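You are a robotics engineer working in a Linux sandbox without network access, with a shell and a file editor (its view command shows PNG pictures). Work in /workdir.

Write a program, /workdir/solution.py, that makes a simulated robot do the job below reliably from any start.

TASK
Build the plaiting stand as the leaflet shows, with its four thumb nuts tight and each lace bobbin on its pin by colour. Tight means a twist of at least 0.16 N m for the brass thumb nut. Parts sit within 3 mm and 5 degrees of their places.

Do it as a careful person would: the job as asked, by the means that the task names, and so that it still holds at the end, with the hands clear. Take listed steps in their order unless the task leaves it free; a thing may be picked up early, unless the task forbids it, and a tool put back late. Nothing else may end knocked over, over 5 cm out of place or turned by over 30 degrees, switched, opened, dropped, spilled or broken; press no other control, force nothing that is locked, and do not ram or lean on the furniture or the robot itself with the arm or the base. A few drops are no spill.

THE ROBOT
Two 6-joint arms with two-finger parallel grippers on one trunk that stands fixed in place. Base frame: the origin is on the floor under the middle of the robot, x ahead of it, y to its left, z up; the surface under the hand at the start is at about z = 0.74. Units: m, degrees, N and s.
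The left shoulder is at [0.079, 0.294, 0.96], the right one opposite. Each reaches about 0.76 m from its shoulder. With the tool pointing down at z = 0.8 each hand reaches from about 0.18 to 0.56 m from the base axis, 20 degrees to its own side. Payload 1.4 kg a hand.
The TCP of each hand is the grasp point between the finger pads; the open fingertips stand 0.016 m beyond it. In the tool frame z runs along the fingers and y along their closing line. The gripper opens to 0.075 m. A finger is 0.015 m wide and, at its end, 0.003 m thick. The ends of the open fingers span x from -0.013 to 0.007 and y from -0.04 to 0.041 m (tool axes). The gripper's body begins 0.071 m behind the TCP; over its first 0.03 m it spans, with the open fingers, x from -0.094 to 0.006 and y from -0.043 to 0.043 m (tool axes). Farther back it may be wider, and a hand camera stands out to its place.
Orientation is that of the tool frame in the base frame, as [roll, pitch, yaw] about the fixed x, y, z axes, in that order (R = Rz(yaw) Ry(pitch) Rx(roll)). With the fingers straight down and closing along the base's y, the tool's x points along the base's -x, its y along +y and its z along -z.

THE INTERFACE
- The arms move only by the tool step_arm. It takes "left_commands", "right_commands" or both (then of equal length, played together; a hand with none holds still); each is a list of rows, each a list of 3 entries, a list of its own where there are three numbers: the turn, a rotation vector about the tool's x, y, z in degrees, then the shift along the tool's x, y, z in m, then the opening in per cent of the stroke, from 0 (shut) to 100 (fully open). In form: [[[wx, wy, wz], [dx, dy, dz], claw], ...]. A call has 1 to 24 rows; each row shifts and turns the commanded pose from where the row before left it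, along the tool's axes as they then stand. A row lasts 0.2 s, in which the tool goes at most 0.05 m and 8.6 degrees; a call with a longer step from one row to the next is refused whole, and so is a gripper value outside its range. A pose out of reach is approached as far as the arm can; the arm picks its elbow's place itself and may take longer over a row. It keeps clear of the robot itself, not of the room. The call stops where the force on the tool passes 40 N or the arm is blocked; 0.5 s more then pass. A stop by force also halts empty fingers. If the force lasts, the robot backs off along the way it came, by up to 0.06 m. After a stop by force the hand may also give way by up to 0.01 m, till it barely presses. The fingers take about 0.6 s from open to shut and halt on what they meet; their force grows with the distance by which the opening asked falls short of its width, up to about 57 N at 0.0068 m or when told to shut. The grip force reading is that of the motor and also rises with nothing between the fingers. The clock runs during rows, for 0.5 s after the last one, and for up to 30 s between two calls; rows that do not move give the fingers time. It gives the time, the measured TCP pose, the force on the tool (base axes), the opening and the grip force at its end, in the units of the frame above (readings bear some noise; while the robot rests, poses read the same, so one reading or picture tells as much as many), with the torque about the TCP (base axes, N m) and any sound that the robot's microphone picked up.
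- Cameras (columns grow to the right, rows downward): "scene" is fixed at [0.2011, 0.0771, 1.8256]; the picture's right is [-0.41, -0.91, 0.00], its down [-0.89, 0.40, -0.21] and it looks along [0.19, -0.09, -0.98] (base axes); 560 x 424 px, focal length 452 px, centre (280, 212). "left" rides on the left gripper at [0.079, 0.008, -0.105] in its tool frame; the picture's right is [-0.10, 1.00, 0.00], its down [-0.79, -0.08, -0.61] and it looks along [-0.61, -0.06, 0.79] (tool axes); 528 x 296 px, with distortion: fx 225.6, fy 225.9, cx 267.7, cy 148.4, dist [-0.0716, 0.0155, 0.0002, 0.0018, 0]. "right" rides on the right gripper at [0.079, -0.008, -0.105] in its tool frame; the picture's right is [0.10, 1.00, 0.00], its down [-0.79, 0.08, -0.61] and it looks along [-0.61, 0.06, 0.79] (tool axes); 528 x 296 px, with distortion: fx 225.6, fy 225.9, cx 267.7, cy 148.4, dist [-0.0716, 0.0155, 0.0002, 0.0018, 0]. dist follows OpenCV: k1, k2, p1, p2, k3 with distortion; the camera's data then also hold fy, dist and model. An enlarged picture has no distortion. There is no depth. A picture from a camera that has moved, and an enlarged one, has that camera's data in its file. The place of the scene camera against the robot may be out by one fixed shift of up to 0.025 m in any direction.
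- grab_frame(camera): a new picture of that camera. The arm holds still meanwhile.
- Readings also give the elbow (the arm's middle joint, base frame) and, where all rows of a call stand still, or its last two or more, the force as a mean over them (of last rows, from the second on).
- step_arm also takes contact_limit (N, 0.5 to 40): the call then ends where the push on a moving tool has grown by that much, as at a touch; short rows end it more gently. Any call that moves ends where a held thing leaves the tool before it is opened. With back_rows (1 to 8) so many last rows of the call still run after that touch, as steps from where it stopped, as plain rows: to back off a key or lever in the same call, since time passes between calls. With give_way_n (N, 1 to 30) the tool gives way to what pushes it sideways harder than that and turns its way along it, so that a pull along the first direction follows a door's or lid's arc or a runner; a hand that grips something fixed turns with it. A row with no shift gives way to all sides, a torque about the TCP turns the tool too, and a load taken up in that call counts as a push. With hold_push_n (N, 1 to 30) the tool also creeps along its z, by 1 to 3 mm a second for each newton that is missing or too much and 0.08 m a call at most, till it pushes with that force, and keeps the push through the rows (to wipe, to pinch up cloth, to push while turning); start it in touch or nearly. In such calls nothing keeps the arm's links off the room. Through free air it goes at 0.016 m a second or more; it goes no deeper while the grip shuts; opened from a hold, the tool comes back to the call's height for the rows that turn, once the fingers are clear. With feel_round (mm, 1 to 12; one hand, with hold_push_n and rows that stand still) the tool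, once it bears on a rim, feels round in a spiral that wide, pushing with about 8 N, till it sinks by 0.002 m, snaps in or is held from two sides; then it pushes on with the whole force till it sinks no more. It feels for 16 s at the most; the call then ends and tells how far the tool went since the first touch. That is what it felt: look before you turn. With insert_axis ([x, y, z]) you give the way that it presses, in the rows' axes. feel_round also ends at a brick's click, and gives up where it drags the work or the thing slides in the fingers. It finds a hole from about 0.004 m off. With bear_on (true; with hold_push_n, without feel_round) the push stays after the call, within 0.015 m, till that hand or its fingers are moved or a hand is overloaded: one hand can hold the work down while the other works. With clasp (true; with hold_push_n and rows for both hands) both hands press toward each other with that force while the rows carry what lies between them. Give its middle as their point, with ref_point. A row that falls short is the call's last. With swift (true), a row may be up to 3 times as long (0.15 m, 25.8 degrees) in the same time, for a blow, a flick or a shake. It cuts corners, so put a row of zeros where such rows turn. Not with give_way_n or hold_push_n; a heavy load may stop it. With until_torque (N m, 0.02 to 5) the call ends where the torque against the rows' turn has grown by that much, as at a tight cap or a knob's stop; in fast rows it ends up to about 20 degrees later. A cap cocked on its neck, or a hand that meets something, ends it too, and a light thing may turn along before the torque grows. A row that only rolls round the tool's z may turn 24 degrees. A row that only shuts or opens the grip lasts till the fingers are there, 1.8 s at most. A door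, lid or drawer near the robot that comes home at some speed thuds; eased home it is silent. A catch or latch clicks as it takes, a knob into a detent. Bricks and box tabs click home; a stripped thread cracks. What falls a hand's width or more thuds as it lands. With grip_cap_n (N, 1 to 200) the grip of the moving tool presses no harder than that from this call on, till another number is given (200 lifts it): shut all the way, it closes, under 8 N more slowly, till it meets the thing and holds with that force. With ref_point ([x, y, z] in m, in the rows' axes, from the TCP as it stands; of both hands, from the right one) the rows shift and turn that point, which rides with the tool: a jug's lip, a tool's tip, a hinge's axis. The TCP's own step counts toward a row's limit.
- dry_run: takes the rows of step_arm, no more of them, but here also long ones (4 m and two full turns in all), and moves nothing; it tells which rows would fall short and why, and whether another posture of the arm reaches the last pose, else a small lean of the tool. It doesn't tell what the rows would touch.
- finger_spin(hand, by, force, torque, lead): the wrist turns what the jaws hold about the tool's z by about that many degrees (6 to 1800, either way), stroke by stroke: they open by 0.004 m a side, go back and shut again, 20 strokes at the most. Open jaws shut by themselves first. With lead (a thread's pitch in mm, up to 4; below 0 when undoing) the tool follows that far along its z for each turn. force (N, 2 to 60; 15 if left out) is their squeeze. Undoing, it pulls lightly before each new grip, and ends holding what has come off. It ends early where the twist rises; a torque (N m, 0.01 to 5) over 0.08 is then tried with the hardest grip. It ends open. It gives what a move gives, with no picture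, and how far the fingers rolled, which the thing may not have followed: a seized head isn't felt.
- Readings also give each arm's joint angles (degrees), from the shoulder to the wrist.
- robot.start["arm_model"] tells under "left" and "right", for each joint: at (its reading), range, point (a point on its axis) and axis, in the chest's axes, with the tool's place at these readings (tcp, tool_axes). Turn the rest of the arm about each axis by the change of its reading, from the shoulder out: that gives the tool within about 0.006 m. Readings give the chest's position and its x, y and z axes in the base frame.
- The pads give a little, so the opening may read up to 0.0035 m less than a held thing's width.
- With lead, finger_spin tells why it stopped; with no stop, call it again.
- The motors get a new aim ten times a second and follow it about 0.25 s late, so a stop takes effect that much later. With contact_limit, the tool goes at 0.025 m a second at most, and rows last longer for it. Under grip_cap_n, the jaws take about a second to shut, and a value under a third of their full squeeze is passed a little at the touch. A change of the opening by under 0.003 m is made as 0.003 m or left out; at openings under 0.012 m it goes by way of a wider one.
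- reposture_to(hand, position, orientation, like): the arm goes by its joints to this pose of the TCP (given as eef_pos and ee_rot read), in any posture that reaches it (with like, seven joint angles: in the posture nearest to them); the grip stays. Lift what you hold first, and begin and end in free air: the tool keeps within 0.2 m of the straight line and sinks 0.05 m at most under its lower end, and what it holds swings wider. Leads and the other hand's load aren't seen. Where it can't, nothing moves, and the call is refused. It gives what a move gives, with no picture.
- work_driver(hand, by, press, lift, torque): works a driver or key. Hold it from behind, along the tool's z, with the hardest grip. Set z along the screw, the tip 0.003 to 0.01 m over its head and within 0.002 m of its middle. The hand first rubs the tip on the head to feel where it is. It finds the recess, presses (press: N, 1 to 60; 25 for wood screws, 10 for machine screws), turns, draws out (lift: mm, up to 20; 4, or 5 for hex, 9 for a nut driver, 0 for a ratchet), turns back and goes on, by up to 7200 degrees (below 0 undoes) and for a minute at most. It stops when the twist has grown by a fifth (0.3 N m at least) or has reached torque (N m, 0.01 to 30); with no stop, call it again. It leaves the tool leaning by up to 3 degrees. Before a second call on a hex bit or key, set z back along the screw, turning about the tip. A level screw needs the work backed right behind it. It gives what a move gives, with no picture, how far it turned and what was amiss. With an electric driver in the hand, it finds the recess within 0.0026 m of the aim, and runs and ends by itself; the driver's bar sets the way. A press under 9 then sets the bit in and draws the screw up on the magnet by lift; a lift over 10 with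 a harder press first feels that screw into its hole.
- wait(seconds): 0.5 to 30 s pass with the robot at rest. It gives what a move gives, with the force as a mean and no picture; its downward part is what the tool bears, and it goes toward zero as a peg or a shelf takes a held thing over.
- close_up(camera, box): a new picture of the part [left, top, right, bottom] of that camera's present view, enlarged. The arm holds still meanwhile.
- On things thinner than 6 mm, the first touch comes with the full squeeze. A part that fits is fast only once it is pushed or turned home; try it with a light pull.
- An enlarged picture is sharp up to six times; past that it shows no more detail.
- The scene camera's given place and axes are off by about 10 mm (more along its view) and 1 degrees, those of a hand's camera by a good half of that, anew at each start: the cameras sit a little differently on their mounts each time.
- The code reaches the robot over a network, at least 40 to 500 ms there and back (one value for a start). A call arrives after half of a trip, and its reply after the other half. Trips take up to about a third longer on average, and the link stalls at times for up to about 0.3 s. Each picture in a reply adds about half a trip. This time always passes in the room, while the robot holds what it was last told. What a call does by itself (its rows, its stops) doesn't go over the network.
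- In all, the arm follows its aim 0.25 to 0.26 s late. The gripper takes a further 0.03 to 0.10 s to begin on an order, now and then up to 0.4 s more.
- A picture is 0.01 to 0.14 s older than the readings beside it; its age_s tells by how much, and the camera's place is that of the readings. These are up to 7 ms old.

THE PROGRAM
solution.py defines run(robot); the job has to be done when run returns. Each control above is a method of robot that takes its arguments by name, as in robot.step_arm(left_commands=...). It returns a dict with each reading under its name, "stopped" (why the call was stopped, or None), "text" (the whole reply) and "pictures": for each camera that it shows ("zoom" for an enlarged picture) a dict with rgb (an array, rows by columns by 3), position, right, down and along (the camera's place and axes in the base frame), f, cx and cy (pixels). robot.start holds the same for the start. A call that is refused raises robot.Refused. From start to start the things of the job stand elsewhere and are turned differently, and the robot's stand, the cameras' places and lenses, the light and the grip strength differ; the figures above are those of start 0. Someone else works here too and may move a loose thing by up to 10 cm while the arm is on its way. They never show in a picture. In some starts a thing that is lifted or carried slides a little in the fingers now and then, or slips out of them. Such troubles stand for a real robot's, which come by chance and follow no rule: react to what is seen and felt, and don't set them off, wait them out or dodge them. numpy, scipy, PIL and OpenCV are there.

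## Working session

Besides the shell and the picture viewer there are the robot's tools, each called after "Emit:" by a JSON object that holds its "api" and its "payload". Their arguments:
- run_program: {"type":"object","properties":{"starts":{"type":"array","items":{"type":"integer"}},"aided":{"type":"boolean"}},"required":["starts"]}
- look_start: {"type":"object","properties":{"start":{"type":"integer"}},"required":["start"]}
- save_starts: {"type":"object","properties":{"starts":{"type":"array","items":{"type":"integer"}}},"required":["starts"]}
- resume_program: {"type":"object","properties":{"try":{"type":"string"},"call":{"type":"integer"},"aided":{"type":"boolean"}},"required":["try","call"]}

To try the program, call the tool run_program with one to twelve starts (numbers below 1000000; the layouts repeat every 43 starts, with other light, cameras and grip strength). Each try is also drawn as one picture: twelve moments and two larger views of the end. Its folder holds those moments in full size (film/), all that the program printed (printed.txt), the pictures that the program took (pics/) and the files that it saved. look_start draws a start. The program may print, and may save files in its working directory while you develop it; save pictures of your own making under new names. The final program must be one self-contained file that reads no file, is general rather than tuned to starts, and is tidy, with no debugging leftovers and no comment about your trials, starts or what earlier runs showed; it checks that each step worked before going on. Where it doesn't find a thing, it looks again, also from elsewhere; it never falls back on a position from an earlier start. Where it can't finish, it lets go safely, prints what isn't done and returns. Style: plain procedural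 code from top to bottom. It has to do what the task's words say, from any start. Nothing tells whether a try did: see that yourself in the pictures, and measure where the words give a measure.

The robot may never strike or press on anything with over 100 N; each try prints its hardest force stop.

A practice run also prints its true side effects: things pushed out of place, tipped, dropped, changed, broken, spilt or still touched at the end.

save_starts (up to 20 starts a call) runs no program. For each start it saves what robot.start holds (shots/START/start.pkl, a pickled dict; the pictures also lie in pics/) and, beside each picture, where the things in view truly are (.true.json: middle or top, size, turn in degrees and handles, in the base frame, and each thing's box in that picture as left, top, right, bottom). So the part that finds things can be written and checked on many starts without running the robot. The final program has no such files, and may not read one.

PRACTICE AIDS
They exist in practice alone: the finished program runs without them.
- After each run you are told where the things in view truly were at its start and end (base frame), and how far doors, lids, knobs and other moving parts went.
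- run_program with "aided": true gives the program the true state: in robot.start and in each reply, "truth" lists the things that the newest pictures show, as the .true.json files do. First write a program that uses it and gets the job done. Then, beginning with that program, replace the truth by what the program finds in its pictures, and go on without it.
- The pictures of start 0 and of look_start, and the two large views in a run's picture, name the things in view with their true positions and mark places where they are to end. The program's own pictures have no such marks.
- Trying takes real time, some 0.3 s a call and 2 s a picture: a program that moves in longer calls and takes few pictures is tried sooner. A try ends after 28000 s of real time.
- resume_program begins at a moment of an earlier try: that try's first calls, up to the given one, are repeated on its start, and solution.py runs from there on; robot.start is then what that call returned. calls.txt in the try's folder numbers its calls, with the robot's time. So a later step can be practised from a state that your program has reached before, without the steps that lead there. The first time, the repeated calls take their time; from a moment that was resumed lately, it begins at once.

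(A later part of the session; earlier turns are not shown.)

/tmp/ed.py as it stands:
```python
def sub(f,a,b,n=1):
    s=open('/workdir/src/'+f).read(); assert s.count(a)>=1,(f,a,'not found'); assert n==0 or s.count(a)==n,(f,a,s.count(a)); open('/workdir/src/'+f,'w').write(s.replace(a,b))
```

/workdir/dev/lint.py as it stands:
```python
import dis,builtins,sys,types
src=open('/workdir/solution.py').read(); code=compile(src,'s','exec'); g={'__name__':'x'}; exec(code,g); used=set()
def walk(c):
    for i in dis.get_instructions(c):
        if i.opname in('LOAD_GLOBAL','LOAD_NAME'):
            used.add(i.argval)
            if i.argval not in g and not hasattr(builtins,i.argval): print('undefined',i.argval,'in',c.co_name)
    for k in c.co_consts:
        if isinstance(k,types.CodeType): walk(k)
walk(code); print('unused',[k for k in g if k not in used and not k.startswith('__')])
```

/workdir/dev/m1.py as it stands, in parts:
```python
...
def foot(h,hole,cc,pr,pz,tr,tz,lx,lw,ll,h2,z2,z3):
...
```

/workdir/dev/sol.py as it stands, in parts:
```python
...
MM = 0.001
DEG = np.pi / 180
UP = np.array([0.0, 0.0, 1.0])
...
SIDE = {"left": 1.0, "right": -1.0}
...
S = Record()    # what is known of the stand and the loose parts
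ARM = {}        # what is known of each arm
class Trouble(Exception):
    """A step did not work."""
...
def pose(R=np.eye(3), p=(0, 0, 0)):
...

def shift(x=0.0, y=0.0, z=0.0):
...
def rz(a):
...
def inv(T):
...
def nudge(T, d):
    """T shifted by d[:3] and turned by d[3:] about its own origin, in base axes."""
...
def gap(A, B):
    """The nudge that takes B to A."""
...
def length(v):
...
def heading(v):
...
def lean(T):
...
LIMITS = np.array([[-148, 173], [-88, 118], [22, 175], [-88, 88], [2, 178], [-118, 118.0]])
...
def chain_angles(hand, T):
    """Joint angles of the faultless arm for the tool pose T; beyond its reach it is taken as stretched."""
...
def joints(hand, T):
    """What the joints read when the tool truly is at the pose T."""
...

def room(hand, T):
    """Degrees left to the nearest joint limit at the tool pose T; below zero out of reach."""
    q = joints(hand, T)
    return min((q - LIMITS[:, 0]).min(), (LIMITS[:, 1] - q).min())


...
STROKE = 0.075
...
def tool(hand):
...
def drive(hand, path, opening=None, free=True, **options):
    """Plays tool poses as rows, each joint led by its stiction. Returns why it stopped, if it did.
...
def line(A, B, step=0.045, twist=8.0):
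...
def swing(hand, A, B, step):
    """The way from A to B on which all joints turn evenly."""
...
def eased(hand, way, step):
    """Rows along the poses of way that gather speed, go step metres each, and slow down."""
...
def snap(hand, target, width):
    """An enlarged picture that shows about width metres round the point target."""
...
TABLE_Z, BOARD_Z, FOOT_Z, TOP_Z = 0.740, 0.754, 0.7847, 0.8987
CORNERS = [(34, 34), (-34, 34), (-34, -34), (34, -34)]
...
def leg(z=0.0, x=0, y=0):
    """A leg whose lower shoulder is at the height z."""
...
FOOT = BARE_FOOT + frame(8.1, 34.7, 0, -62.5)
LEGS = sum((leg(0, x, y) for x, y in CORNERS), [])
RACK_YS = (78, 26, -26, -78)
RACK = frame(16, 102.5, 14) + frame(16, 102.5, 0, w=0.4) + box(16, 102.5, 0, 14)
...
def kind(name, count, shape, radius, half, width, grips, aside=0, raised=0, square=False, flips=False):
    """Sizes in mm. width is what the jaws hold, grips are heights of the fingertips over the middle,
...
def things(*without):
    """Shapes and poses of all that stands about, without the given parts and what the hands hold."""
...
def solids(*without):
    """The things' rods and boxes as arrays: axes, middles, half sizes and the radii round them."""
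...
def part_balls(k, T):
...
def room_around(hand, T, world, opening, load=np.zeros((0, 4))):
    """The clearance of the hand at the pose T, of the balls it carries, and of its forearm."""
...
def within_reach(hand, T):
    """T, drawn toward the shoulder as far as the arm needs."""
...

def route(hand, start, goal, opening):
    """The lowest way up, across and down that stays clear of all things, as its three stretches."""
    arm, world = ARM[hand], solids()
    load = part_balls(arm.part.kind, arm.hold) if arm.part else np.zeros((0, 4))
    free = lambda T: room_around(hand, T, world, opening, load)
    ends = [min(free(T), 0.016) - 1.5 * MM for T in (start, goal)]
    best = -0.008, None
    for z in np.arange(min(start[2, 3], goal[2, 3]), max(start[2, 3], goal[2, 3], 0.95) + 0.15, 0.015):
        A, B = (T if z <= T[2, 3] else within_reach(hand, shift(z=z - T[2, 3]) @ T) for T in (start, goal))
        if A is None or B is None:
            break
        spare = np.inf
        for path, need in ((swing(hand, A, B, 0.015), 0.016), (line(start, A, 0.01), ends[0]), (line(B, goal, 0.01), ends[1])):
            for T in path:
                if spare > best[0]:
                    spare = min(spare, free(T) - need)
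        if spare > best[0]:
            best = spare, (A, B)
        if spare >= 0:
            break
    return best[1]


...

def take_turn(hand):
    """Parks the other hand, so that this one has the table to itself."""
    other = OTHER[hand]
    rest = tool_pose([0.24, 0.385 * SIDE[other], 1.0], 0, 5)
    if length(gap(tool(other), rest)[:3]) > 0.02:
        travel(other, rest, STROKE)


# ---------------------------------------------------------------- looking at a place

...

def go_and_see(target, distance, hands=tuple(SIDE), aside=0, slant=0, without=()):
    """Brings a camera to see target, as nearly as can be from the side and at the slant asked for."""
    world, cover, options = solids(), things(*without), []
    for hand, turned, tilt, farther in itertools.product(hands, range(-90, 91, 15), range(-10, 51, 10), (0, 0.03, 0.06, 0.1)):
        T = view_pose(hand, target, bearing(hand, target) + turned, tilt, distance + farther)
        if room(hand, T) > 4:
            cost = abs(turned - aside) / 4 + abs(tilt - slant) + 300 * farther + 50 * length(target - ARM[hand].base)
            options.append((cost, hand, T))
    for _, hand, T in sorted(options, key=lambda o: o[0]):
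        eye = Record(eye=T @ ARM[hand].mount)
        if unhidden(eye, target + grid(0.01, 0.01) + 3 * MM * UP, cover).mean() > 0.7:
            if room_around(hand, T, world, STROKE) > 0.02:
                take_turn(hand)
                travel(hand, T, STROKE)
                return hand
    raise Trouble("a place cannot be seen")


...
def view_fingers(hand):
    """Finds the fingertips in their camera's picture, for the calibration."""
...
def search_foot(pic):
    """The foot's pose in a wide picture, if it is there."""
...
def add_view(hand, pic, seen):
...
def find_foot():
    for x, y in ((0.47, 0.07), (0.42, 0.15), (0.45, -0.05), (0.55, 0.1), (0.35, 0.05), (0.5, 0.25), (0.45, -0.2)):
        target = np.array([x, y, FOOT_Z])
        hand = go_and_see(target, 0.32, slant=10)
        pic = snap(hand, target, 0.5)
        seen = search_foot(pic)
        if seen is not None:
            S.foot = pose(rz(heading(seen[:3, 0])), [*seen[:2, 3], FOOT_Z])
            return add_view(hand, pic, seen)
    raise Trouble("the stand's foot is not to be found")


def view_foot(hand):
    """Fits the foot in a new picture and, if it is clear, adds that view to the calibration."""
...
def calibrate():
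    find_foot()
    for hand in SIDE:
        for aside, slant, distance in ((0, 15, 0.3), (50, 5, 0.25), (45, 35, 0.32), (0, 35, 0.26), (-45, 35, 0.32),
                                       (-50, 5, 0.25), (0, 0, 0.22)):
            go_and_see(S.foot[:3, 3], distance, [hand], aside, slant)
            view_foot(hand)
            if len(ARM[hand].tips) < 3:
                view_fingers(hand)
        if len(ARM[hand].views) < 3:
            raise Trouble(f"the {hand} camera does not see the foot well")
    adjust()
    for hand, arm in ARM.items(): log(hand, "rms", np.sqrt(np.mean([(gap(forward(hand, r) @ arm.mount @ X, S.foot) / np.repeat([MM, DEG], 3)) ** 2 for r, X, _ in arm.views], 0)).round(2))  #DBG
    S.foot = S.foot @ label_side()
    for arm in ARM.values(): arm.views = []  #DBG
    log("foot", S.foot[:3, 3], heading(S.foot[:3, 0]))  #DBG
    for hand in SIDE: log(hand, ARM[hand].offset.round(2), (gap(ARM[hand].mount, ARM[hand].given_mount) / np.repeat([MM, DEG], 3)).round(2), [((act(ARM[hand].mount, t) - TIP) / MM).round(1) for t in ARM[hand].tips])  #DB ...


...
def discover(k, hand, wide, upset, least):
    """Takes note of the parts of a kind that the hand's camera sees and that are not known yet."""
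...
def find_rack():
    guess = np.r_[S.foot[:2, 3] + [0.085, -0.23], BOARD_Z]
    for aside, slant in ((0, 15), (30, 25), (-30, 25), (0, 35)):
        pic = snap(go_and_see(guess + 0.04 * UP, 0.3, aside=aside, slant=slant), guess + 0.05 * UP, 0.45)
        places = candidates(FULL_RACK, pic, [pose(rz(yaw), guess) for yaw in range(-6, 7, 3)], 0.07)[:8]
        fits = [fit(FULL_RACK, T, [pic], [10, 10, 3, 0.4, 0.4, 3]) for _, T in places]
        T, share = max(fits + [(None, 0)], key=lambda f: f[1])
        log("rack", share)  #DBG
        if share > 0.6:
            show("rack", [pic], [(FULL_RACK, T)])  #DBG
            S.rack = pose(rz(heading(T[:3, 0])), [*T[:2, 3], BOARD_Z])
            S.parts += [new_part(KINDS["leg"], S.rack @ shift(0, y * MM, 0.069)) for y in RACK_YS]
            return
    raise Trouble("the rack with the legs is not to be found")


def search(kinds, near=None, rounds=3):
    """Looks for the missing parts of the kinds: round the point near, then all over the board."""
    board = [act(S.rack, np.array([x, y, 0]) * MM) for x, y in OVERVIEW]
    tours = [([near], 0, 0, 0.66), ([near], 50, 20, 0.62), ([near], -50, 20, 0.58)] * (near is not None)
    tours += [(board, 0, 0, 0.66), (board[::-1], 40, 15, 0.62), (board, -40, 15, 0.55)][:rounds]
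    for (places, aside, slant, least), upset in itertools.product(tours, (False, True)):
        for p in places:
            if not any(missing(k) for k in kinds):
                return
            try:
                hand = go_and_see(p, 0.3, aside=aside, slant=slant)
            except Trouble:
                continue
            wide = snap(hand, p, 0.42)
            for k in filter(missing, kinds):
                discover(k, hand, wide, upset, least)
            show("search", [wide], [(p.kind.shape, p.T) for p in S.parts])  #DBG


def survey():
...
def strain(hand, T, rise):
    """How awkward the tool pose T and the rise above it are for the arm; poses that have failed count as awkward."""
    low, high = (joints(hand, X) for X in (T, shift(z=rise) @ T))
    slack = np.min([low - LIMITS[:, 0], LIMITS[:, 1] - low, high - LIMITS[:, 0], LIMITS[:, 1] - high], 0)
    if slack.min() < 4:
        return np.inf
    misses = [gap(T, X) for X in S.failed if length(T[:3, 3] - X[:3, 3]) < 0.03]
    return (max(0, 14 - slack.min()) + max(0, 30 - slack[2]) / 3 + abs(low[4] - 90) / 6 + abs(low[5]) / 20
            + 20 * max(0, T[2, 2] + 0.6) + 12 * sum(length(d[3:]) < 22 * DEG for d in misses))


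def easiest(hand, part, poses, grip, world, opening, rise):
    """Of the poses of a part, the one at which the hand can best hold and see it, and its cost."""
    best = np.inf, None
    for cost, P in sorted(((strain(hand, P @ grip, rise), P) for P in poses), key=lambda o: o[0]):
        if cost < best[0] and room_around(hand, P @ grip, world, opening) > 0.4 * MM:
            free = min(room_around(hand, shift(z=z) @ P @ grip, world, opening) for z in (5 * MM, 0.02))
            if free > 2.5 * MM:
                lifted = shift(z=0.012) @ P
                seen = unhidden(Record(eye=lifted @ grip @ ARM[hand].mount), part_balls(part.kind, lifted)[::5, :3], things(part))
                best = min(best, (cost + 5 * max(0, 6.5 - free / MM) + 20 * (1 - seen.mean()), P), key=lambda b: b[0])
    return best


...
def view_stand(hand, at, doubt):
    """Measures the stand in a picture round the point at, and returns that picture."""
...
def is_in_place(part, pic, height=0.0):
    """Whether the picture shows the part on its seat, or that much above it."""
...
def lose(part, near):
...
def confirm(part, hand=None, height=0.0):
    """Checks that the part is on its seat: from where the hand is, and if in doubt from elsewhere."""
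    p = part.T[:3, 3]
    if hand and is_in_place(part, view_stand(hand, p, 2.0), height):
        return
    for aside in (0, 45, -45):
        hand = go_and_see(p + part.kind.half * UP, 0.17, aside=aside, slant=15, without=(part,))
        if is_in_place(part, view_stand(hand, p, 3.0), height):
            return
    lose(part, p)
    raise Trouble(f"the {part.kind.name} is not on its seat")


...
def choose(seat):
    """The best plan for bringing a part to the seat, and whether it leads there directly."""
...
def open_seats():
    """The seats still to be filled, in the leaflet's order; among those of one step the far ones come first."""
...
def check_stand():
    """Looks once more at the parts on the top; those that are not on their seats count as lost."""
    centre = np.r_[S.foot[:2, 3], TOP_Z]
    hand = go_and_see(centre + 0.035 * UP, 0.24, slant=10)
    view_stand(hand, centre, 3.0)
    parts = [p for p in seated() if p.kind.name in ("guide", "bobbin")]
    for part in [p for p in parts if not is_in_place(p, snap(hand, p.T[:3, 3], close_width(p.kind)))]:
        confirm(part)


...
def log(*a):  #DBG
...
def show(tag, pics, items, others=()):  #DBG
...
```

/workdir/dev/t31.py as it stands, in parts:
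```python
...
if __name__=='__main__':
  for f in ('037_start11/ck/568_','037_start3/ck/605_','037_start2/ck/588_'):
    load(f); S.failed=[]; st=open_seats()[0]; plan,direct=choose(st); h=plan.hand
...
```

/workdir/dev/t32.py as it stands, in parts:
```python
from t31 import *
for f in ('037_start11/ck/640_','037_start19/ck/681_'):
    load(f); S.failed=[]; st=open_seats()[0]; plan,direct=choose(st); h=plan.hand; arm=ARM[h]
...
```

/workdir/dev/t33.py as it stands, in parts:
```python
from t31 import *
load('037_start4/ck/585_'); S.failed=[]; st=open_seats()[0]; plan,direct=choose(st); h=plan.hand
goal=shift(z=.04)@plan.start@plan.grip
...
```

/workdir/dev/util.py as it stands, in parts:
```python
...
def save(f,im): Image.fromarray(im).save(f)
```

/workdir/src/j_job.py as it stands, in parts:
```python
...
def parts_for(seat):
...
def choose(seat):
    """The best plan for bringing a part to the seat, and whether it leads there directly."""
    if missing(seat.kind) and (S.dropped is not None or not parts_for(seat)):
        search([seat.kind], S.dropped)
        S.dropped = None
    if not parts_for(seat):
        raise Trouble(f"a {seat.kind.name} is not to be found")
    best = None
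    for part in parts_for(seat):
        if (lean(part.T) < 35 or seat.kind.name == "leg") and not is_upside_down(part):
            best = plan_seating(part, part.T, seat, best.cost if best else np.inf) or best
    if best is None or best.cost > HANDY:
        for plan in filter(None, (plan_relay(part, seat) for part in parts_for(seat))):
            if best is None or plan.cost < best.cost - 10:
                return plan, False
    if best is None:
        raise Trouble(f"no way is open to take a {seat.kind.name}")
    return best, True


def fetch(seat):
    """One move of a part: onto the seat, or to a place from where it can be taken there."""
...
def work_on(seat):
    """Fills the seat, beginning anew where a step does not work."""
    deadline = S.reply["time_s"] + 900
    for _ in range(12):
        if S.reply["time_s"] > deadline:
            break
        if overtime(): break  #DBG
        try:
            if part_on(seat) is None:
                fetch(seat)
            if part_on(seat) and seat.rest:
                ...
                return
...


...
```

```bash
cd /workdir; cp -r src src_041pre; cd src; cat > /tmp/e1.py <<'E'
import sys; sys.path.insert(0,'/tmp')
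from ed import sub
sub('a_base.py','''def room(hand, T):
    """Degrees left to the nearest joint limit at the tool pose T; below zero out of reach."""
    q = joints(hand, T)
    return min((q - LIMITS[:, 0]).min(), (LIMITS[:, 1] - q).min())
''','''def slack(hand, T):
    """Degrees left to each joint's limit at the tool pose T; the wrist may meet its stops before the readings say so."""
    read, true = (np.minimum(q - LIMITS[:, 0], LIMITS[:, 1] - q) for q in (joints(hand, T), chain_angles(hand, T)))
    return np.r_[read[:3], np.minimum(read[3:], true[3:] + 2)]


def room(hand, T):
    """Degrees left to the nearest joint limit at the tool pose T; below zero out of reach."""
    return slack(hand, T).min()
''')
sub('g_grip.py','''    low, high = (joints(hand, X) for X in (T, shift(z=rise) @ T))
    slack = np.min([low - LIMITS[:, 0], LIMITS[:, 1] - low, high - LIMITS[:, 0], LIMITS[:, 1] - high], 0)
    if slack.min() < 4:
        return np.inf
    misses = [gap(T, X) for X in S.failed if length(T[:3, 3] - X[:3, 3]) < 0.03]
    return (max(0, 14 - slack.min()) + max(0, 30 - slack[2]) / 3 + abs(low[4] - 90) / 6 + abs(low[5]) / 20
            + 20 * max(0, T[2, 2] + 0.6) + 12 * sum(length(d[3:]) < 22 * DEG for d in misses))
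''','''    left = slack(hand, T)
    if left.min() < 4 or (left := np.minimum(left, slack(hand, shift(z=rise) @ T))).min() < 4:
        return np.inf
    q, misses = joints(hand, T), [gap(T, X) for X in S.failed if length(T[:3, 3] - X[:3, 3]) < 0.03]
    return (max(0, 14 - left.min()) + max(0, 30 - left[2]) / 3 + max(0, q[0] - 62) + abs(q[4] - 90) / 6 + abs(q[5]) / 20
            + 20 * max(0, T[2, 2] + 0.6) + sum(np.interp(length(d[3:]) / DEG, [20, 45], [14, 0]) for d in misses))
''')
sub('g_grip.py','''                best = min(best, (cost + 5 * max(0, 6.5 - free / MM) + 20 * (1 - seen.mean()), P), key=lambda b: b[0])
''','''                cost += 5 * max(0, 6.5 - free / MM) + 20 * (1 - seen.mean())
                if cost < best[0] and P[2, 3] < TOP_Z - 0.02:
                    cost += 10 * any(room_around(hand, shift(z=z) @ P @ grip, world, opening) < 4 * MM for z in (0.07, 0.11))
                best = min(best, (cost, P), key=lambda b: b[0])
''')
old=open('d_world.py').read()
a=old.index('def route('); b=old.index('def take_turn(')
new='''def plain_way(hand, start, goal, free):
    """The lowest way up, across and down that stays clear of all things, as its stretches, and the room it has to spare."""
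    ends = [min(free(T), 0.016) - 1.5 * MM for T in (start, goal)]
    best = None, -0.008
    for z in np.arange(min(start[2, 3], goal[2, 3]), max(start[2, 3], goal[2, 3], 0.95) + 0.15, 0.015):
        A, B = (T if z <= T[2, 3] else within_reach(hand, shift(z=z - T[2, 3]) @ T) for T in (start, goal))
        if A is None or B is None:
            break
        up, across, down = [start] + line(start, A, 0.01), [A] + swing(hand, A, B, 0.012), [B] + line(B, goal, 0.01)
        spare = np.inf
        for path, need in ((across, 0.016), (up, ends[0]), (down, ends[1])):
            for T in path:
                if spare > best[1]:
                    spare = min(spare, free(T) - need)
        if spare > best[1]:
            best = [up, across, down], spare
        if spare >= 0:
            break
    return best


def winding_way(hand, start, goal, free):
    """The stretches of a way out of tight places: random steps climb from both ends until a clear stretch joins them."""
    ends = [(T[:3, 3], free(T) - 1.5 * MM) for T in (start, goal)]
    least = min(3, room(hand, start) - 0.5, room(hand, goal) - 0.5)

    def is_clear(A, B):
        way = swing(hand, A, B, 0.008)
        need = lambda T: min([0.014] + [near + 0.05 * length(T[:3, 3] - p) for p, near in ends])
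        return all(room(hand, T) > least and free(T) > need(T) for T in way[::-5] + way)

    chance, trees = np.random.default_rng(len(S.failed)), ([[start]], [[goal]])
    for n in range(1500):
        own, other = trees[n % 2], trees[1 - n % 2]
        way = own[int(len(own) * chance.random() ** 3)]
        T = nudge(way[-1], chance.normal([0, 0, 0.03, 0, 0, 0], [0.025, 0.025, 0.025, 0.2, 0.2, 0.25]) * chance.uniform(0.3, 1.5))
        if T[2, 3] < 1.06 and T[2, 2] < -0.3 and room(hand, T) > least and is_clear(way[-1], T):
            own.append(way + [T])
            own.sort(key=lambda w: -w[-1][2, 3])
            if is_clear(T, other[0][-1]):
                stops, stretches = (way + [T] + other[0][::-1])[::1 - 2 * (n % 2)], []
                while len(stops) > 1:
                    far = next(i for i in range(len(stops) - 1, 0, -1) if i == 1 or is_clear(stops[0], stops[i]))
                    stretches.append([stops[0]] + swing(hand, stops[0], stops[far], 0.01))
                    stops = stops[far:]
                log("   winding way", n, [(s[-1][:3, 3] / MM).round() for s in stretches])  #DBG
                return stretches
    log("   no winding way")  #DBG
    return None


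def route(hand, start, goal, opening):
    """The stretches of a way that keeps the hand and its load clear of all things."""
    arm, world = ARM[hand], solids()
    load = part_balls(arm.part.kind, arm.hold) if arm.part else np.zeros((0, 4))
    free = lambda T: room_around(hand, T, world, opening, load)
    plain, spare = plain_way(hand, start, goal, free)
    return plain if spare > -4 * MM else winding_way(hand, start, goal, free) or plain


def travel(hand, goal, opening=None):
    """Takes the hand to the pose goal on a clear way."""
    arm = ARM[hand]
    opening = arm.opening if opening is None or arm.part else opening
    ways = route(hand, tool(hand), goal, arm.gap if arm.part else max(opening, arm.gap))
    if ways is None:
        raise Trouble(f"no clear way for the {hand} hand")
    step = 0.025 if arm.part else 0.04
    first, *rest = (eased(hand, way, step) if length(gap(way[0], way[-1])) > 1e-6 else [] for way in ways)
    if first and opening > arm.opening:
        stopped = drive(hand, first) or drive(hand, sum(rest, []) + [goal], opening)
    else:
        stopped = drive(hand, sum(rest, first) + [goal], opening)
    if stopped or length(gap(tool(hand), goal)[:3]) > 0.015:
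        raise Trouble(f"the {hand} hand did not get through")


'''
open('d_world.py','w').write(old[:a]+new+old[b:])
sub('d_world.py','''            options.append((cost, hand, T))
''','''            options.append((cost + max(0, 16 - slack(hand, T)[3]), hand, T))
''')
sub('c_shapes.py','''LEGS = sum((leg(0, x, y) for x, y in CORNERS), [])
''','')
sub('e_calib.py','''            go_and_see(S.foot[:3, 3], distance, [hand], aside, slant)
            view_foot(hand)
            if len(ARM[hand].tips) < 3:
                view_fingers(hand)
''','''            if try_to_see(S.foot[:3, 3], distance, [hand], aside, slant):
                view_foot(hand)
                if len(ARM[hand].tips) < 3:
                    view_fingers(hand)
''')
sub('e_calib.py','''        hand = go_and_see(target, 0.32, slant=10)
        pic = snap(hand, target, 0.5)
        seen = search_foot(pic)
        if seen is not None:
            S.foot = pose(rz(heading(seen[:3, 0])), [*seen[:2, 3], FOOT_Z])
            return add_view(hand, pic, seen)
''','''        if hand := try_to_see(target, 0.32, slant=10):
            pic = snap(hand, target, 0.5)
            seen = search_foot(pic)
            if seen is not None:
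                S.foot = pose(rz(heading(seen[:3, 0])), [*seen[:2, 3], FOOT_Z])
                return add_view(hand, pic, seen)
''')
sub('f_find.py','''        pic = snap(go_and_see(guess + 0.04 * UP, 0.3, aside=aside, slant=slant), guess + 0.05 * UP, 0.45)
''','''        if not (hand := try_to_see(guess + 0.04 * UP, 0.3, aside=aside, slant=slant)):
            continue
        pic = snap(hand, guess + 0.05 * UP, 0.45)
''')
sub('f_find.py','''            try:
                hand = go_and_see(p, 0.3, aside=aside, slant=slant)
            except Trouble:
                continue
            wide = snap(hand, p, 0.42)
            for k in filter(missing, kinds):
                discover(k, hand, wide, upset, least)
            show("search", [wide], [(p.kind.shape, p.T) for p in S.parts])  #DBG
''','''            if hand := try_to_see(p, 0.3, aside=aside, slant=slant):
                wide = snap(hand, p, 0.42)
                for k in filter(missing, kinds):
                    discover(k, hand, wide, upset, least)
                show("search", [wide], [(p.kind.shape, p.T) for p in S.parts])  #DBG
''')
sub('d_world.py','''def go_and_see(target, distance, hands=tuple(SIDE), aside=0, slant=0, without=()):
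    """Brings a camera to see target, as nearly as can be from the side and at the slant asked for."""''','''def try_to_see(target, distance, hands=tuple(SIDE), aside=0, slant=0, without=()):
    """Brings a camera to see target, as nearly as can be from the side and at the slant asked for.

    Returns that camera's hand, or None where no view is to be had."""''')
sub('d_world.py','''                take_turn(hand)
                travel(hand, T, STROKE)
                return hand
    raise Trouble("a place cannot be seen")''','''                try:
                    take_turn(hand)
                    travel(hand, T, STROKE)
                except Trouble as trouble:
                    print("Leaving out a view:", trouble)
                    log("TROUBLE view", trouble)  #DBG
                    return None
                return hand
    return None''')
sub('h_place.py','''        hand = go_and_see(p + part.kind.half * UP, 0.17, aside=aside, slant=15, without=(part,))
        if is_in_place(part, view_stand(hand, p, 3.0), height):
''','''        hand = try_to_see(p + part.kind.half * UP, 0.17, aside=aside, slant=15, without=(part,))
        if hand and is_in_place(part, view_stand(hand, p, 3.0), height):
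''')
sub('j_job.py','''    hand = go_and_see(centre + 0.035 * UP, 0.24, slant=10)
''','''    views = (try_to_see(centre + 0.035 * UP, 0.24, aside=aside, slant=10) for aside in (0, 40, -40))
    if not (hand := next(filter(None, views), None)):
        raise Trouble("the stand cannot be seen")
''')
E
python3 /tmp/e1.py; python3 build.py; python3 ../dev/lint.py; python3 --version; grep -n "go_and_see" *.py
cd ../dev; cat > t34.py <<'E'
from t31 import *
import sol
def report(h,start,goal,opening):
    sol.log=print; t=time.time(); ways=route(h,start,goal,opening); sol.log=lambda *a: None
    arm=ARM[h]; load_=part_balls(arm.part.kind,arm.hold) if arm.part else np.zeros((0,4)); w=solids()
    print('   ',None if ways is None else [(len(x),round(min(room_around(h,T,w,opening,load_) for T in x)/MM,1),round(min(room(h,T) for T in x))) for x in ways],round(time.time()-t,1),'s')
for f in ('037_start11/ck/568_','037_start3/ck/605_','037_start2/ck/588_','037_start11/ck/640_','037_start19/ck/681_','037_start4/ck/585_'):
    load(f); S.failed=[]; st=open_seats()[0]; t=time.time(); plan,direct=choose(st); h=plan.hand; arm=ARM[h]
    print(f,st.kind.name,h,direct,plan.start[:3,3],round(lean(plan.start)),'cost',round(plan.cost),'tilt',round(np.arctan2(plan.grip[0,2],-plan.grip[2,2])/DEG),round(time.time()-t,1),'s')
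    report(h,tool(h),shift(z=.04)@plan.start@plan.grip,plan.opening)
    arm.part=plan.part; arm.hold=inv(plan.grip)
    report(h,shift(z=.03)@plan.start@plan.grip,shift(z=.035)@plan.goal@plan.grip,plan.width)
E
python3 t34.py
```

```text
2006 lines
unused ['run']
Python 3.13.15
037_start11/ck/568_ guide right False [ 0.214 -0.093  0.765] 0 cost 25 tilt -15 26.4 s
    [(2, 24.8, 27), (49, 17.1, 26), (12, 11.6, 26)] 2.0 s
    [(17, 15.2, 18), (69, 17.2, 3), (17, 17.3, 3)] 2.3 s
037_start3/ck/605_ guide left False [0.196 0.083 0.764] 0 cost 38 tilt -30 19.7 s
   winding way 157 [array([ 307.,  104., 1059.]), array([240., 165., 894.]), array([208., 127., 822.]), array([202.,  89., 824.])]
    [(19, 27.9, 24), (22, 29.0, 24), (14, 10.3, 33), (11, 5.9, 33)] 4.8 s
   winding way 170 [array([228., 189., 888.]), array([353., 220., 820.])]
    [(20, 9.9, 31), (33, 19.3, 18)] 5.1 s
037_start2/ck/588_ nut left False [0.345 0.31  0.765] 90 cost 26 tilt 55 3.0 s
   winding way 31 [array([ 465.,  138., 1055.]), array([303., 326., 875.]), array([354., 316., 812.])]
    [(13, 26.6, 20), (32, 23.4, 20), (22, 24.1, 9)] 2.1 s
   winding way 37 [array([ 285.,  341., 1017.]), array([ 301.,  -95., 1014.]), array([278., -43., 806.])]
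    [(32, 26.0, 10), (51, 30.0, 11), (49, 25.6, 30)] 3.1 s
037_start11/ck/640_ bobbin right False [ 0.434 -0.431  0.754] 88 cost 28 tilt 55 29.1 s
    [(2, 21.2, 11), (3, 21.2, 9), (2, 30.0, 9)] 0.0 s
   winding way 57 [array([ 488., -302., 1058.]), array([338.,  90., 965.]), array([364., 124., 912.]), array([345., 141., 816.])]
    [(32, 24.9, 10), (44, 19.2, 15), (26, 30.0, 47), (23, 13.2, 47)] 4.7 s
037_start19/ck/681_ bobbin right False [ 0.476 -0.348  0.753] 88 cost 26 tilt 50 20.1 s
    [(2, 25.5, 18), (4, 25.5, 12), (2, 30.0, 12)] 0.0 s
    [(9, 29.9, 3), (42, 24.1, 3), (6, 30.0, 29)] 0.7 s
037_start4/ck/585_ nut right False [0.279 0.236 0.751] 82 cost 74 tilt 80 11.3 s
    [(2, 30.0, 13), (54, 21.0, 9), (12, 2.6, 9)] 0.7 s
    [(14, 2.6, 6), (44, 20.4, 6), (11, 30.0, 45)] 1.3 s
```

```bash
cd /workdir/src; cat > /tmp/e2.py <<'E'
import sys; sys.path.insert(0,'/tmp')
from ed import sub
sub('j_job.py','''    if best is None:
        raise Trouble(f"no way is open to take a {seat.kind.name}")
''','''    if best is None:
        part = parts_for(seat)[0]
        if not part.kind.square:
            lose(part, part.T[:3, 3])
        raise Trouble(f"no way is open to take a {seat.kind.name}")
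''')
sub('j_job.py','''    for _ in range(12):
        if S.reply''','''    for _ in range(16):
        if S.reply''')
E
python3 /tmp/e2.py; cd ../dev; for s in 0 2 3 4 6 11 13 19 52 57; do echo "--- $s"; python3 brief.py 037_start$s | grep -E "^ ?top|TROUBLE" | grep -v "NO CLEAR\|NO WAY\|DID NOT GET" | cut -c1-520; done
```

```text
--- 0
 top[left 10] i0.84(0.2,1.5,-0.1) g0.2 c60.0 |H256 a(0.3,-0.1,-12) s1.4 P0.79(0.0,0.1,0.1) =set_top@263/468s
--- 2
 top[left 10] i0.85(-0.3,0.8,0.4) g-0.2 c59.9 |H273 a(0.2,0.4,-10) s0.8 P0.8(0.0,0.1,0.1) =set_top@280/473s
 nut[left 5] i0.73(1.4,-0.5,0.0) g-0.8 c19.7 STOP: LEFT STOPPED IN ROW 17 (LEFT HAND): THE HELD THING LEF TROUBLE THE NUT HAS LEFT THE FINGERS =trouble@457/969s
 nut[left -35] i0.88(0.6,-0.8,0.1) g5.9 TROUBLE THE FINGERS DO NOT GET ROUND THE NUT =trouble@477/999s
--- 3
 top[left 10] i0.86(0.6,1.4,0.7) g0.8 c59.8 STOP: LEFT STOPPED IN ROW 6 (LEFT HAND): THE HELD THING LEFT TROUBLE THE TOP HAS LEFT THE FINGERS =trouble@245/493s
 top[left 10] i0.86(0.8,1.4,0.1) g0.3 c59.8 |H263 a(-0.4,0.7,-10) s2.9 s0.7 P0.81(-0.1,0.2,0.2) =set_top@271/543s
--- 4
 top[left 10] i0.84(0.6,-1.1,0.0) g0.3 c60.2 HOLD0.7(-1.3,0.0,-0.0,-0.2,0.1,-0.2) |H289 a(1.4,-3.3,-0.9) s22.8 a(0.8,-2.3,-1.2) a(0.6,-0.5,-1.3) a(0.6,1.8,-0.8) a(0.4,1.7,-0.6) a(1.9,-0.2,-0.5) a(0.0,0.7,-0.8) a(0.6,-0.8,-0.8) a(-1.2,1.4,-0.7) a(-0.8,0.4,-0.7) |H315 a(0.8,-4.0,-0.7) a(-1.3,1.1,-0.8) a(0.5,0.9,-0.3) a(0.0,-0.1,-0.1) a(1.2,-0.4,-11) s1.0 P0.77(0.0,0.0,-0.1) =set_top@330/566s
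--- 6
 leg[left 40] i0.81(2.0,0.3,-0.0) g0.7 c17.1 HOLD0.43(0.1,-0.1,-0.1,0.1,0.1,-0.1) |H164 a(3.4,0.1,1.1) HOLD0.52(0.1,0.1,0.0,-0.1,0.0,0.1) a(1.2,-0.6,1.3) HOLD0.54(-0.0,0.0,0.0,0.0,-0.0,0.0) a(1.9,0.6,1.3) HOLD0.52(0.0,0.0,0.0,0.0,0.0,-0.0) a(0.5,-0.5,1.2) HOLD0.52(0.1,0.0,0.1,0.0,0.0,-0.0) a(0.5,-0.6,1.1) HOLD0.51(-0.1,-0.0,-0.0,-0.0,-0.0,0.0) a(0.9,-0.8,1.1) HOLD0.49(0.1,-0.0,0.0,-0.0,0.0,0.0) a(1.5,-1.2,1.2) HOLD0.52(0.0,-0.0,0.0,-0.0,0.0,0.0) a(-0.6,0.8,1.1) HOLD0.53(0.1,0.0,0.0,0.0,0.0,-0.0) a(-1.1,-1.0,1.1) HO
 top[left 10] i0.85(0.1,0.1,0.2) g0.8 c60.0 |H382 a(-1.1,0.4,-11) s3.0 s1.3 P0.8(-0.1,0.2,0.2) =set_top@390/629s
--- 11
 top[left 10] i0.85(-0.3,-0.3,-0.1) g-0.4 c60.0 |H234 a(0.0,0.9,-13) s1.6 s1.3 P0.78(-0.0,0.1,0.2) =set_top@242/407s
--- 13
 top[left 10] i0.83(0.5,-0.7,-0.3) g-0.1 c60.0 |H261 a(-1.2,2.4,-0.3) a(-1.3,0.9,-0.8) a(-0.1,1.6,-7.2) s11.8 s5.3 s1.0 P0.81(-0.0,0.1,0.1) =set_top@274/564s
 guide[left -15] i0.7(-0.5,-0.0,0.2) g7.7 TROUBLE THE FINGERS DO NOT GET ROUND THE GUIDE =trouble@633/1755s
 bobbin[right -35] i0.81(1.8,0.9,0.1) g-0.6 c24.0 STOP: RIGHT STOPPED IN ROW 5 (RIGHT HAND): THE HELD THING LE TROUBLE THE BOBBIN HAS LEFT THE FINGERS =trouble@775/2119s
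--- 19
 top[left 10] i0.88(0.4,-0.4,0.4) g0.9 c59.8 |H232 a(-0.0,0.9,-9.9) s4.3 s1.6 s1.7 P0.82(-0.1,0.1,0.1) =set_top@241/400s
 guide[left 15] i0.9(2.3,0.8,-0.6) g0.7 c56.5 STOP: LEFT STOPPED IN ROW 6 (LEFT HAND): THE HELD THING LEFT TROUBLE THE GUIDE HAS LEFT THE FINGERS =trouble@582/1351s
 bobbin[left 30] i0.88(-1.5,1.6,-0.2) g0.5 c24.6 STOP: LEFT STOPPED IN ROW 5 (LEFT HAND): THE HELD THING LEFT TROUBLE THE BOBBIN HAS LEFT THE FINGERS =trouble@618/1415s
--- 52
 top[left 10] i0.85(1.0,-0.3,-0.3) g-0.2 c60.0 |H241 a(0.8,0.8,-12) s0.2 P0.76(0.0,0.1,0.1) =set_top@248/471s
--- 57
 top[left 10] i0.86(0.1,0.5,-0.0) g0.1 c60.0 |H341 a(0.2,-4.9,-2.2) s20.9 a(1.3,-0.6,-0.7) a(-0.3,1.3,-0.7) a(-0.6,1.1,-0.8) a(0.8,-0.3,-2.3) s13.2 s3.3 s2.7 P0.77(0.0,0.1,0.0) =set_top@359/728s
```

```bash
cd /workdir/dev; python3 brief.py 037_start6 | grep -E "^ ?leg" | sed -E 's/HOLD[0-9.]+\([^)]*\)/h/g' | cut -c1-1500; cd ../runs/037_start6; grep -n "hover_leg: call 164" -B12 -A26 log.txt | cut -c1-200; ls dbg | sed -n 95,140p | tr '\n' ' '
```

```text
 leg[left 40] i0.81(2.0,0.3,-0.0) g0.7 c17.1 h |H164 a(3.4,0.1,1.1) h a(1.2,-0.6,1.3) h a(1.9,0.6,1.3) h a(0.5,-0.5,1.2) h a(0.5,-0.6,1.1) h a(0.9,-0.8,1.1) h a(1.5,-1.2,1.2) h a(-0.6,0.8,1.1) h a(-1.1,-1.0,1.1) h a(0.8,0.3,0.9) h h |H201 a(2.7,-0.6,2.0) h a(0.9,-0.6,2.4) h a(1.2,-0.1,2.6) h a(-1.3,1.0,2.4) h a(1.0,1.2,2.4) h a(-0.3,2.3,2.5) h a(0.2,2.1,2.7) h a(1.0,0.1,2.6) h a(-1.1,-0.5,2.4) h a(-1.3,2.8,2.2) h TROUBLE THE LEG DOES NOT GO ONTO ITS SEAT =trouble@233/332s
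 leg[left 40] i0.83(-1.2,0.1,-4.7) g-1.6 c17.1 h |H272 a(1.4,-0.3,-2.3) s1.5 P0.81(-0.0,0.0,0.0) =set_leg@279/441s
 leg[left 45] i0.85(2.6,1.3,0.6) g-1.2 c17.1 |H296 a(4.7,-2.2,-1.5) s12.7 a(1.9,-1.1,-1.0) a(1.8,0.3,-0.9) a(1.2,-0.4,-0.9) a(3.1,0.1,-3.1) s2.2 s-0.2 P0.79(0.0,-0.1,0.3) =set_leg@317/498s
 leg[right 50] i0.93(2.8,2.6,0.0) g-0.2 c17.1 h |H333 a(0.7,2.4,-4.1) s1.4 P0.9(0.0,0.0,0.0) =set_leg@340/540s
 leg[left 55] i0.84(2.6,1.6,0.5) g1.2 c17.1 |H360 a(2.1,0.7,-6.3) s-0.3 P0.74(0.0,0.0,-0.3) =set_leg@367/591s
221-== checkpoint set_weight: call 150 t=214.3 wall=10:09:26 cpu=61
222-plan leg left tilt 40 cost 21.0 yaws -1 -1 lean 0 0 width 0.018000000000000002
223-inspect leg 0.81 [ 2.   0.3 -0.  -0.   0.   0.5]
224-   [083_inspect_leg t=222.8]
225-      settle [ 1.   0.3  6.3 -0.4 -0.5 -0.1]
226-      settle [ 0.7  0.7  1.2 -0.3 -0.4  0. ]
227-   at grip [ 0.6  0.   0.7 -0.2 -0.1 -0. ]
228-   closed 0.0171 49.8 [ 0.3  0.1 -0.2  0.1  0.  -0. ]
229-   stand 3.0 0.88 0.35 [-1.41 -0.06 -0.98  0.04  0.01 -0.03]
230-   [084_stand t=238.1]
231-   hold 0.43 0.42 [ 0.15 -0.09 -0.09  0.12  0.06 -0.12]
232-   [085_hold t=238.1]
233:== checkpoint hover_leg: call 164 t=239.7 wall=10:10:13 cpu=66
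234-   attempt 0 [3.4 0.1 1.1] offset [0. 0. 0.] drift [ 0.6 -0.   3.3 -0.2 -0.2 -0.1] [-1.9, 1.1, 5.7] 242.9
235-   stand 1.0 0.84 0.41 [-0.67 -0.23 -0.25 -0.    0.01 -0.01]
236-   [086_stand t=242.9]
237-   hold 0.52 0.42 [ 0.08  0.12  0.04 -0.05  0.02  0.06]
238-   [087_hold t=242.9]
239-      seen [4.1 0.5 1.3]
240-   attempt 1 [ 1.2 -0.6  1.3] offset [-0.9  0.   0. ] drift [ 1.6  0.   3.3 -0.2 -0.2 -0.1] [-1.2, 0.2, 4.9] 246.6
241-   stand 1.0 0.83 0.42 [-0.24 -0.47 -0.1  -0.    0.01 -0.02]
242-   [088_stand t=246.6]
243-   hold 0.54 0.42 [-0.02  0.02  0.04  0.01 -0.01  0.01]
244-   [089_hold t=246.6]
245-      seen [ 1.5 -0.1  1.4]
246-   attempt 2 [1.9 0.6 1.3] offset [-0.9  0.   0. ] drift [ 2.  -0.3  3.3 -0.2 -0.2 -0.1] [0.1, 0.7, 4.0] 250.4
247-   stand 1.0 0.81 0.43 [ 0.06  0.6   0.02 -0.    0.    0.01]
248-   [090_stand t=250.4]
249-   hold 0.52 0.42 [ 0.03  0.04  0.02  0.03  0.   -0.02]
250-   [091_hold t=250.4]
251-      seen [1.8 0.  1.3]
252-   attempt 3 [ 0.5 -0.5  1.2] offset [-0.9  0.   0. ] drift [ 2.5 -0.1  3.3 -0.2 -0.2 -0.1] [-1.4, 0.4, 5.1] 254.2
253-   stand 1.0 0.81 0.43 [-0.04 -0.23 -0.02 -0.    0.01 -0.  ]
254-   [092_stand t=254.2]
255-   hold 0.52 0.42 [ 0.09  0.03  0.05  0.03  0.02 -0.02]
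256-   [093_hold t=254.2]
257-      seen [ 0.5 -0.2  1.1]
258-   attempt 4 [ 0.5 -0.6  1.1] offset [-1.2  0.   0. ] drift [ 2.6 -0.2  3.3 -0.2 -0.2 -0.1] [-1.4, 0.4, 5.4] 258.0
259-   stand 1.0 0.81 0.44 [ 0.03  0.02  0.02 -0.    0.01  0.01]
048_search.jpg 048_search.pkl 049_seen_guide.jpg 049_seen_guide.pkl 050_seen_bobbin.jpg 050_seen_bobbin.pkl 051_seen_nut.jpg 051_seen_nut.pkl 052_seen_nut.jpg 052_seen_nut.pkl 053_search.jpg 053_search.pkl 054_seen_weight.jpg 054_seen_weight.pkl 055_seen_bobbin.jpg 055_seen_bobbin.pkl 056_seen_bobbin.jpg 056_seen_bobbin.pkl 057_seen_nut.jpg 057_seen_nut.pkl 058_seen_nut.jpg 058_seen_nut.pkl 059_seen_nut.jpg 059_seen_nut.pkl 060_search.jpg 060_search.pkl 061_seen_top.jpg 061_seen_top.pkl 062_search.jpg 062_search.pkl 063_seen_bobbin.jpg 063_seen_bobbin.pkl 064_seen_bobbin.jpg 064_seen_bobbin.pkl 065_search.jpg 065_search.pkl 066_search.jpg 066_search.pkl 067_seen_bobbin.jpg 067_seen_bobbin.pkl 068_seen_bobbin.jpg 068_seen_bobbin.pkl 069_search.jpg 069_search.pkl 070_inspect_weight.jpg 070_inspect_weight.pkl 
```

```bash
cd /workdir/runs/037_start6; python3 -c "
from PIL import Image
fs=['083_inspect_leg','084_stand','085_hold','092_stand','093_hold']
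ims=[Image.open('dbg/%s.jpg'%f) for f in fs]
w=Image.new('RGB',(1056,888)); w.paste(ims[0],(0,0))
for i,im in enumerate(ims[1:]): w.paste(im,(528*(i%2),296*(1+i//2)))
w.save('/tmp/v.png')"; grep -n "trouble: call 233" -A40 log.txt | cut -c1-160 | grep -v '\[[0-9]*_' | head -50
```

```text
360:== checkpoint trouble: call 233 t=332.8 wall=10:15:56 cpu=76
361-plan leg left tilt 40 cost 30.9 yaws 0 -1 lean 1 0 width 0.018000000000000002
362-inspect leg 0.83 [-1.2  0.1 -4.7 -0.   0.6 -0.5]
364-      settle [ 3.8  0.8 11.6 -0.3 -0.8  0.3]
365-      settle [ 0.9  2.2  2.4 -0.1  0.1  0.1]
366-      settle [ 1.2  0.5  1.2  0.  -0.2  0.2]
367-      settle [ 0.1  0.6 -1.1  0.1 -0.1 -0.1]
368-   at grip [-0.8  1.  -1.6  0.3  0.2  0. ]
369-   closed 0.0171 50.5 [-0.1  0.3  0.4 -0.2  0.1 -0. ]
370-   stand 3.0 0.87 0.39 [-1.71  1.75  0.25  0.07  0.06  0.14]
372-   hold 0.5 0.44 [ 0.11 -0.3   0.01  0.24  0.02 -0.21]
374-== checkpoint hover_leg: call 272 t=431.6 wall=10:20:15 cpu=80
375-   attempt 0 [ 1.4 -0.3 -2.3] offset [0. 0. 0.] drift [ 1.2  0.6  3.3 -0.2 -0.  -0.2] [-1.7, 0.2, 6.2] 434.8
376-   sink [ 3.6 -1.1  1.5] [0.9, 1.0, 0.4]
377-   stand 2.0 0.83 0.42 [ 0.9   1.07  0.69 -0.01 -0.04  0.06]
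379-   in place? leg 0.81 0.92 [-0.   0.   0.   0.1 -0.   0. ]
381-== checkpoint set_leg: call 279 t=441.8 wall=10:20:40 cpu=81
382-plan leg left tilt 45 cost 22.8 yaws -1 -1 lean 0 0 width 0.018000000000000002
383-inspect leg 0.85 [2.6 1.3 0.6 0.  0.  0.1]
385-      settle [ 0.7 -2.5  6.4 -0.3 -0.5 -0.3]
386-      settle [ 0.2 -1.   4.8 -0.3 -0.2 -0.3]
387-      settle [ 0.7 -1.7  1.7 -0.1 -0.2 -0.1]
388-      settle [ 2.6 -0.6  3.1 -0.2 -0.4  0.1]
389-   at grip [-0.8 -0.8 -1.2  0.1  0.  -0.1]
390-   closed 0.0171 49.8 [ 0.2  0.3 -0.3 -0.1 -0.1  0. ]
391-   stand 3.0 0.75 0.57 [-1.08 -1.87 -0.87  0.    0.03 -0.03]
393-   hold 0.63 0.44 [-0.1  -0.02 -0.11  0.08  0.01 -0.09]
395-== checkpoint hover_leg: call 296 t=470.4 wall=10:21:26 cpu=83
396-   attempt 0 [ 4.7 -2.2 -1.5] offset [0. 0. 0.] drift [-1.2  1.7  0.6 -0.2  0.3 -0.2] [-0.8, -0.2, 3.6] 473.8
397-   sink [13.3 -4.  12.7] [-0.8, -0.2, 3.2]
398-   stand 1.0 0.71 0.58 [-0.55 -0.35 -0.25 -0.01  0.   -0.02]
400-   hold 0.75 0.39 [-0.01 -0.04 -0.13  0.06  0.04 -0.1 ]
```

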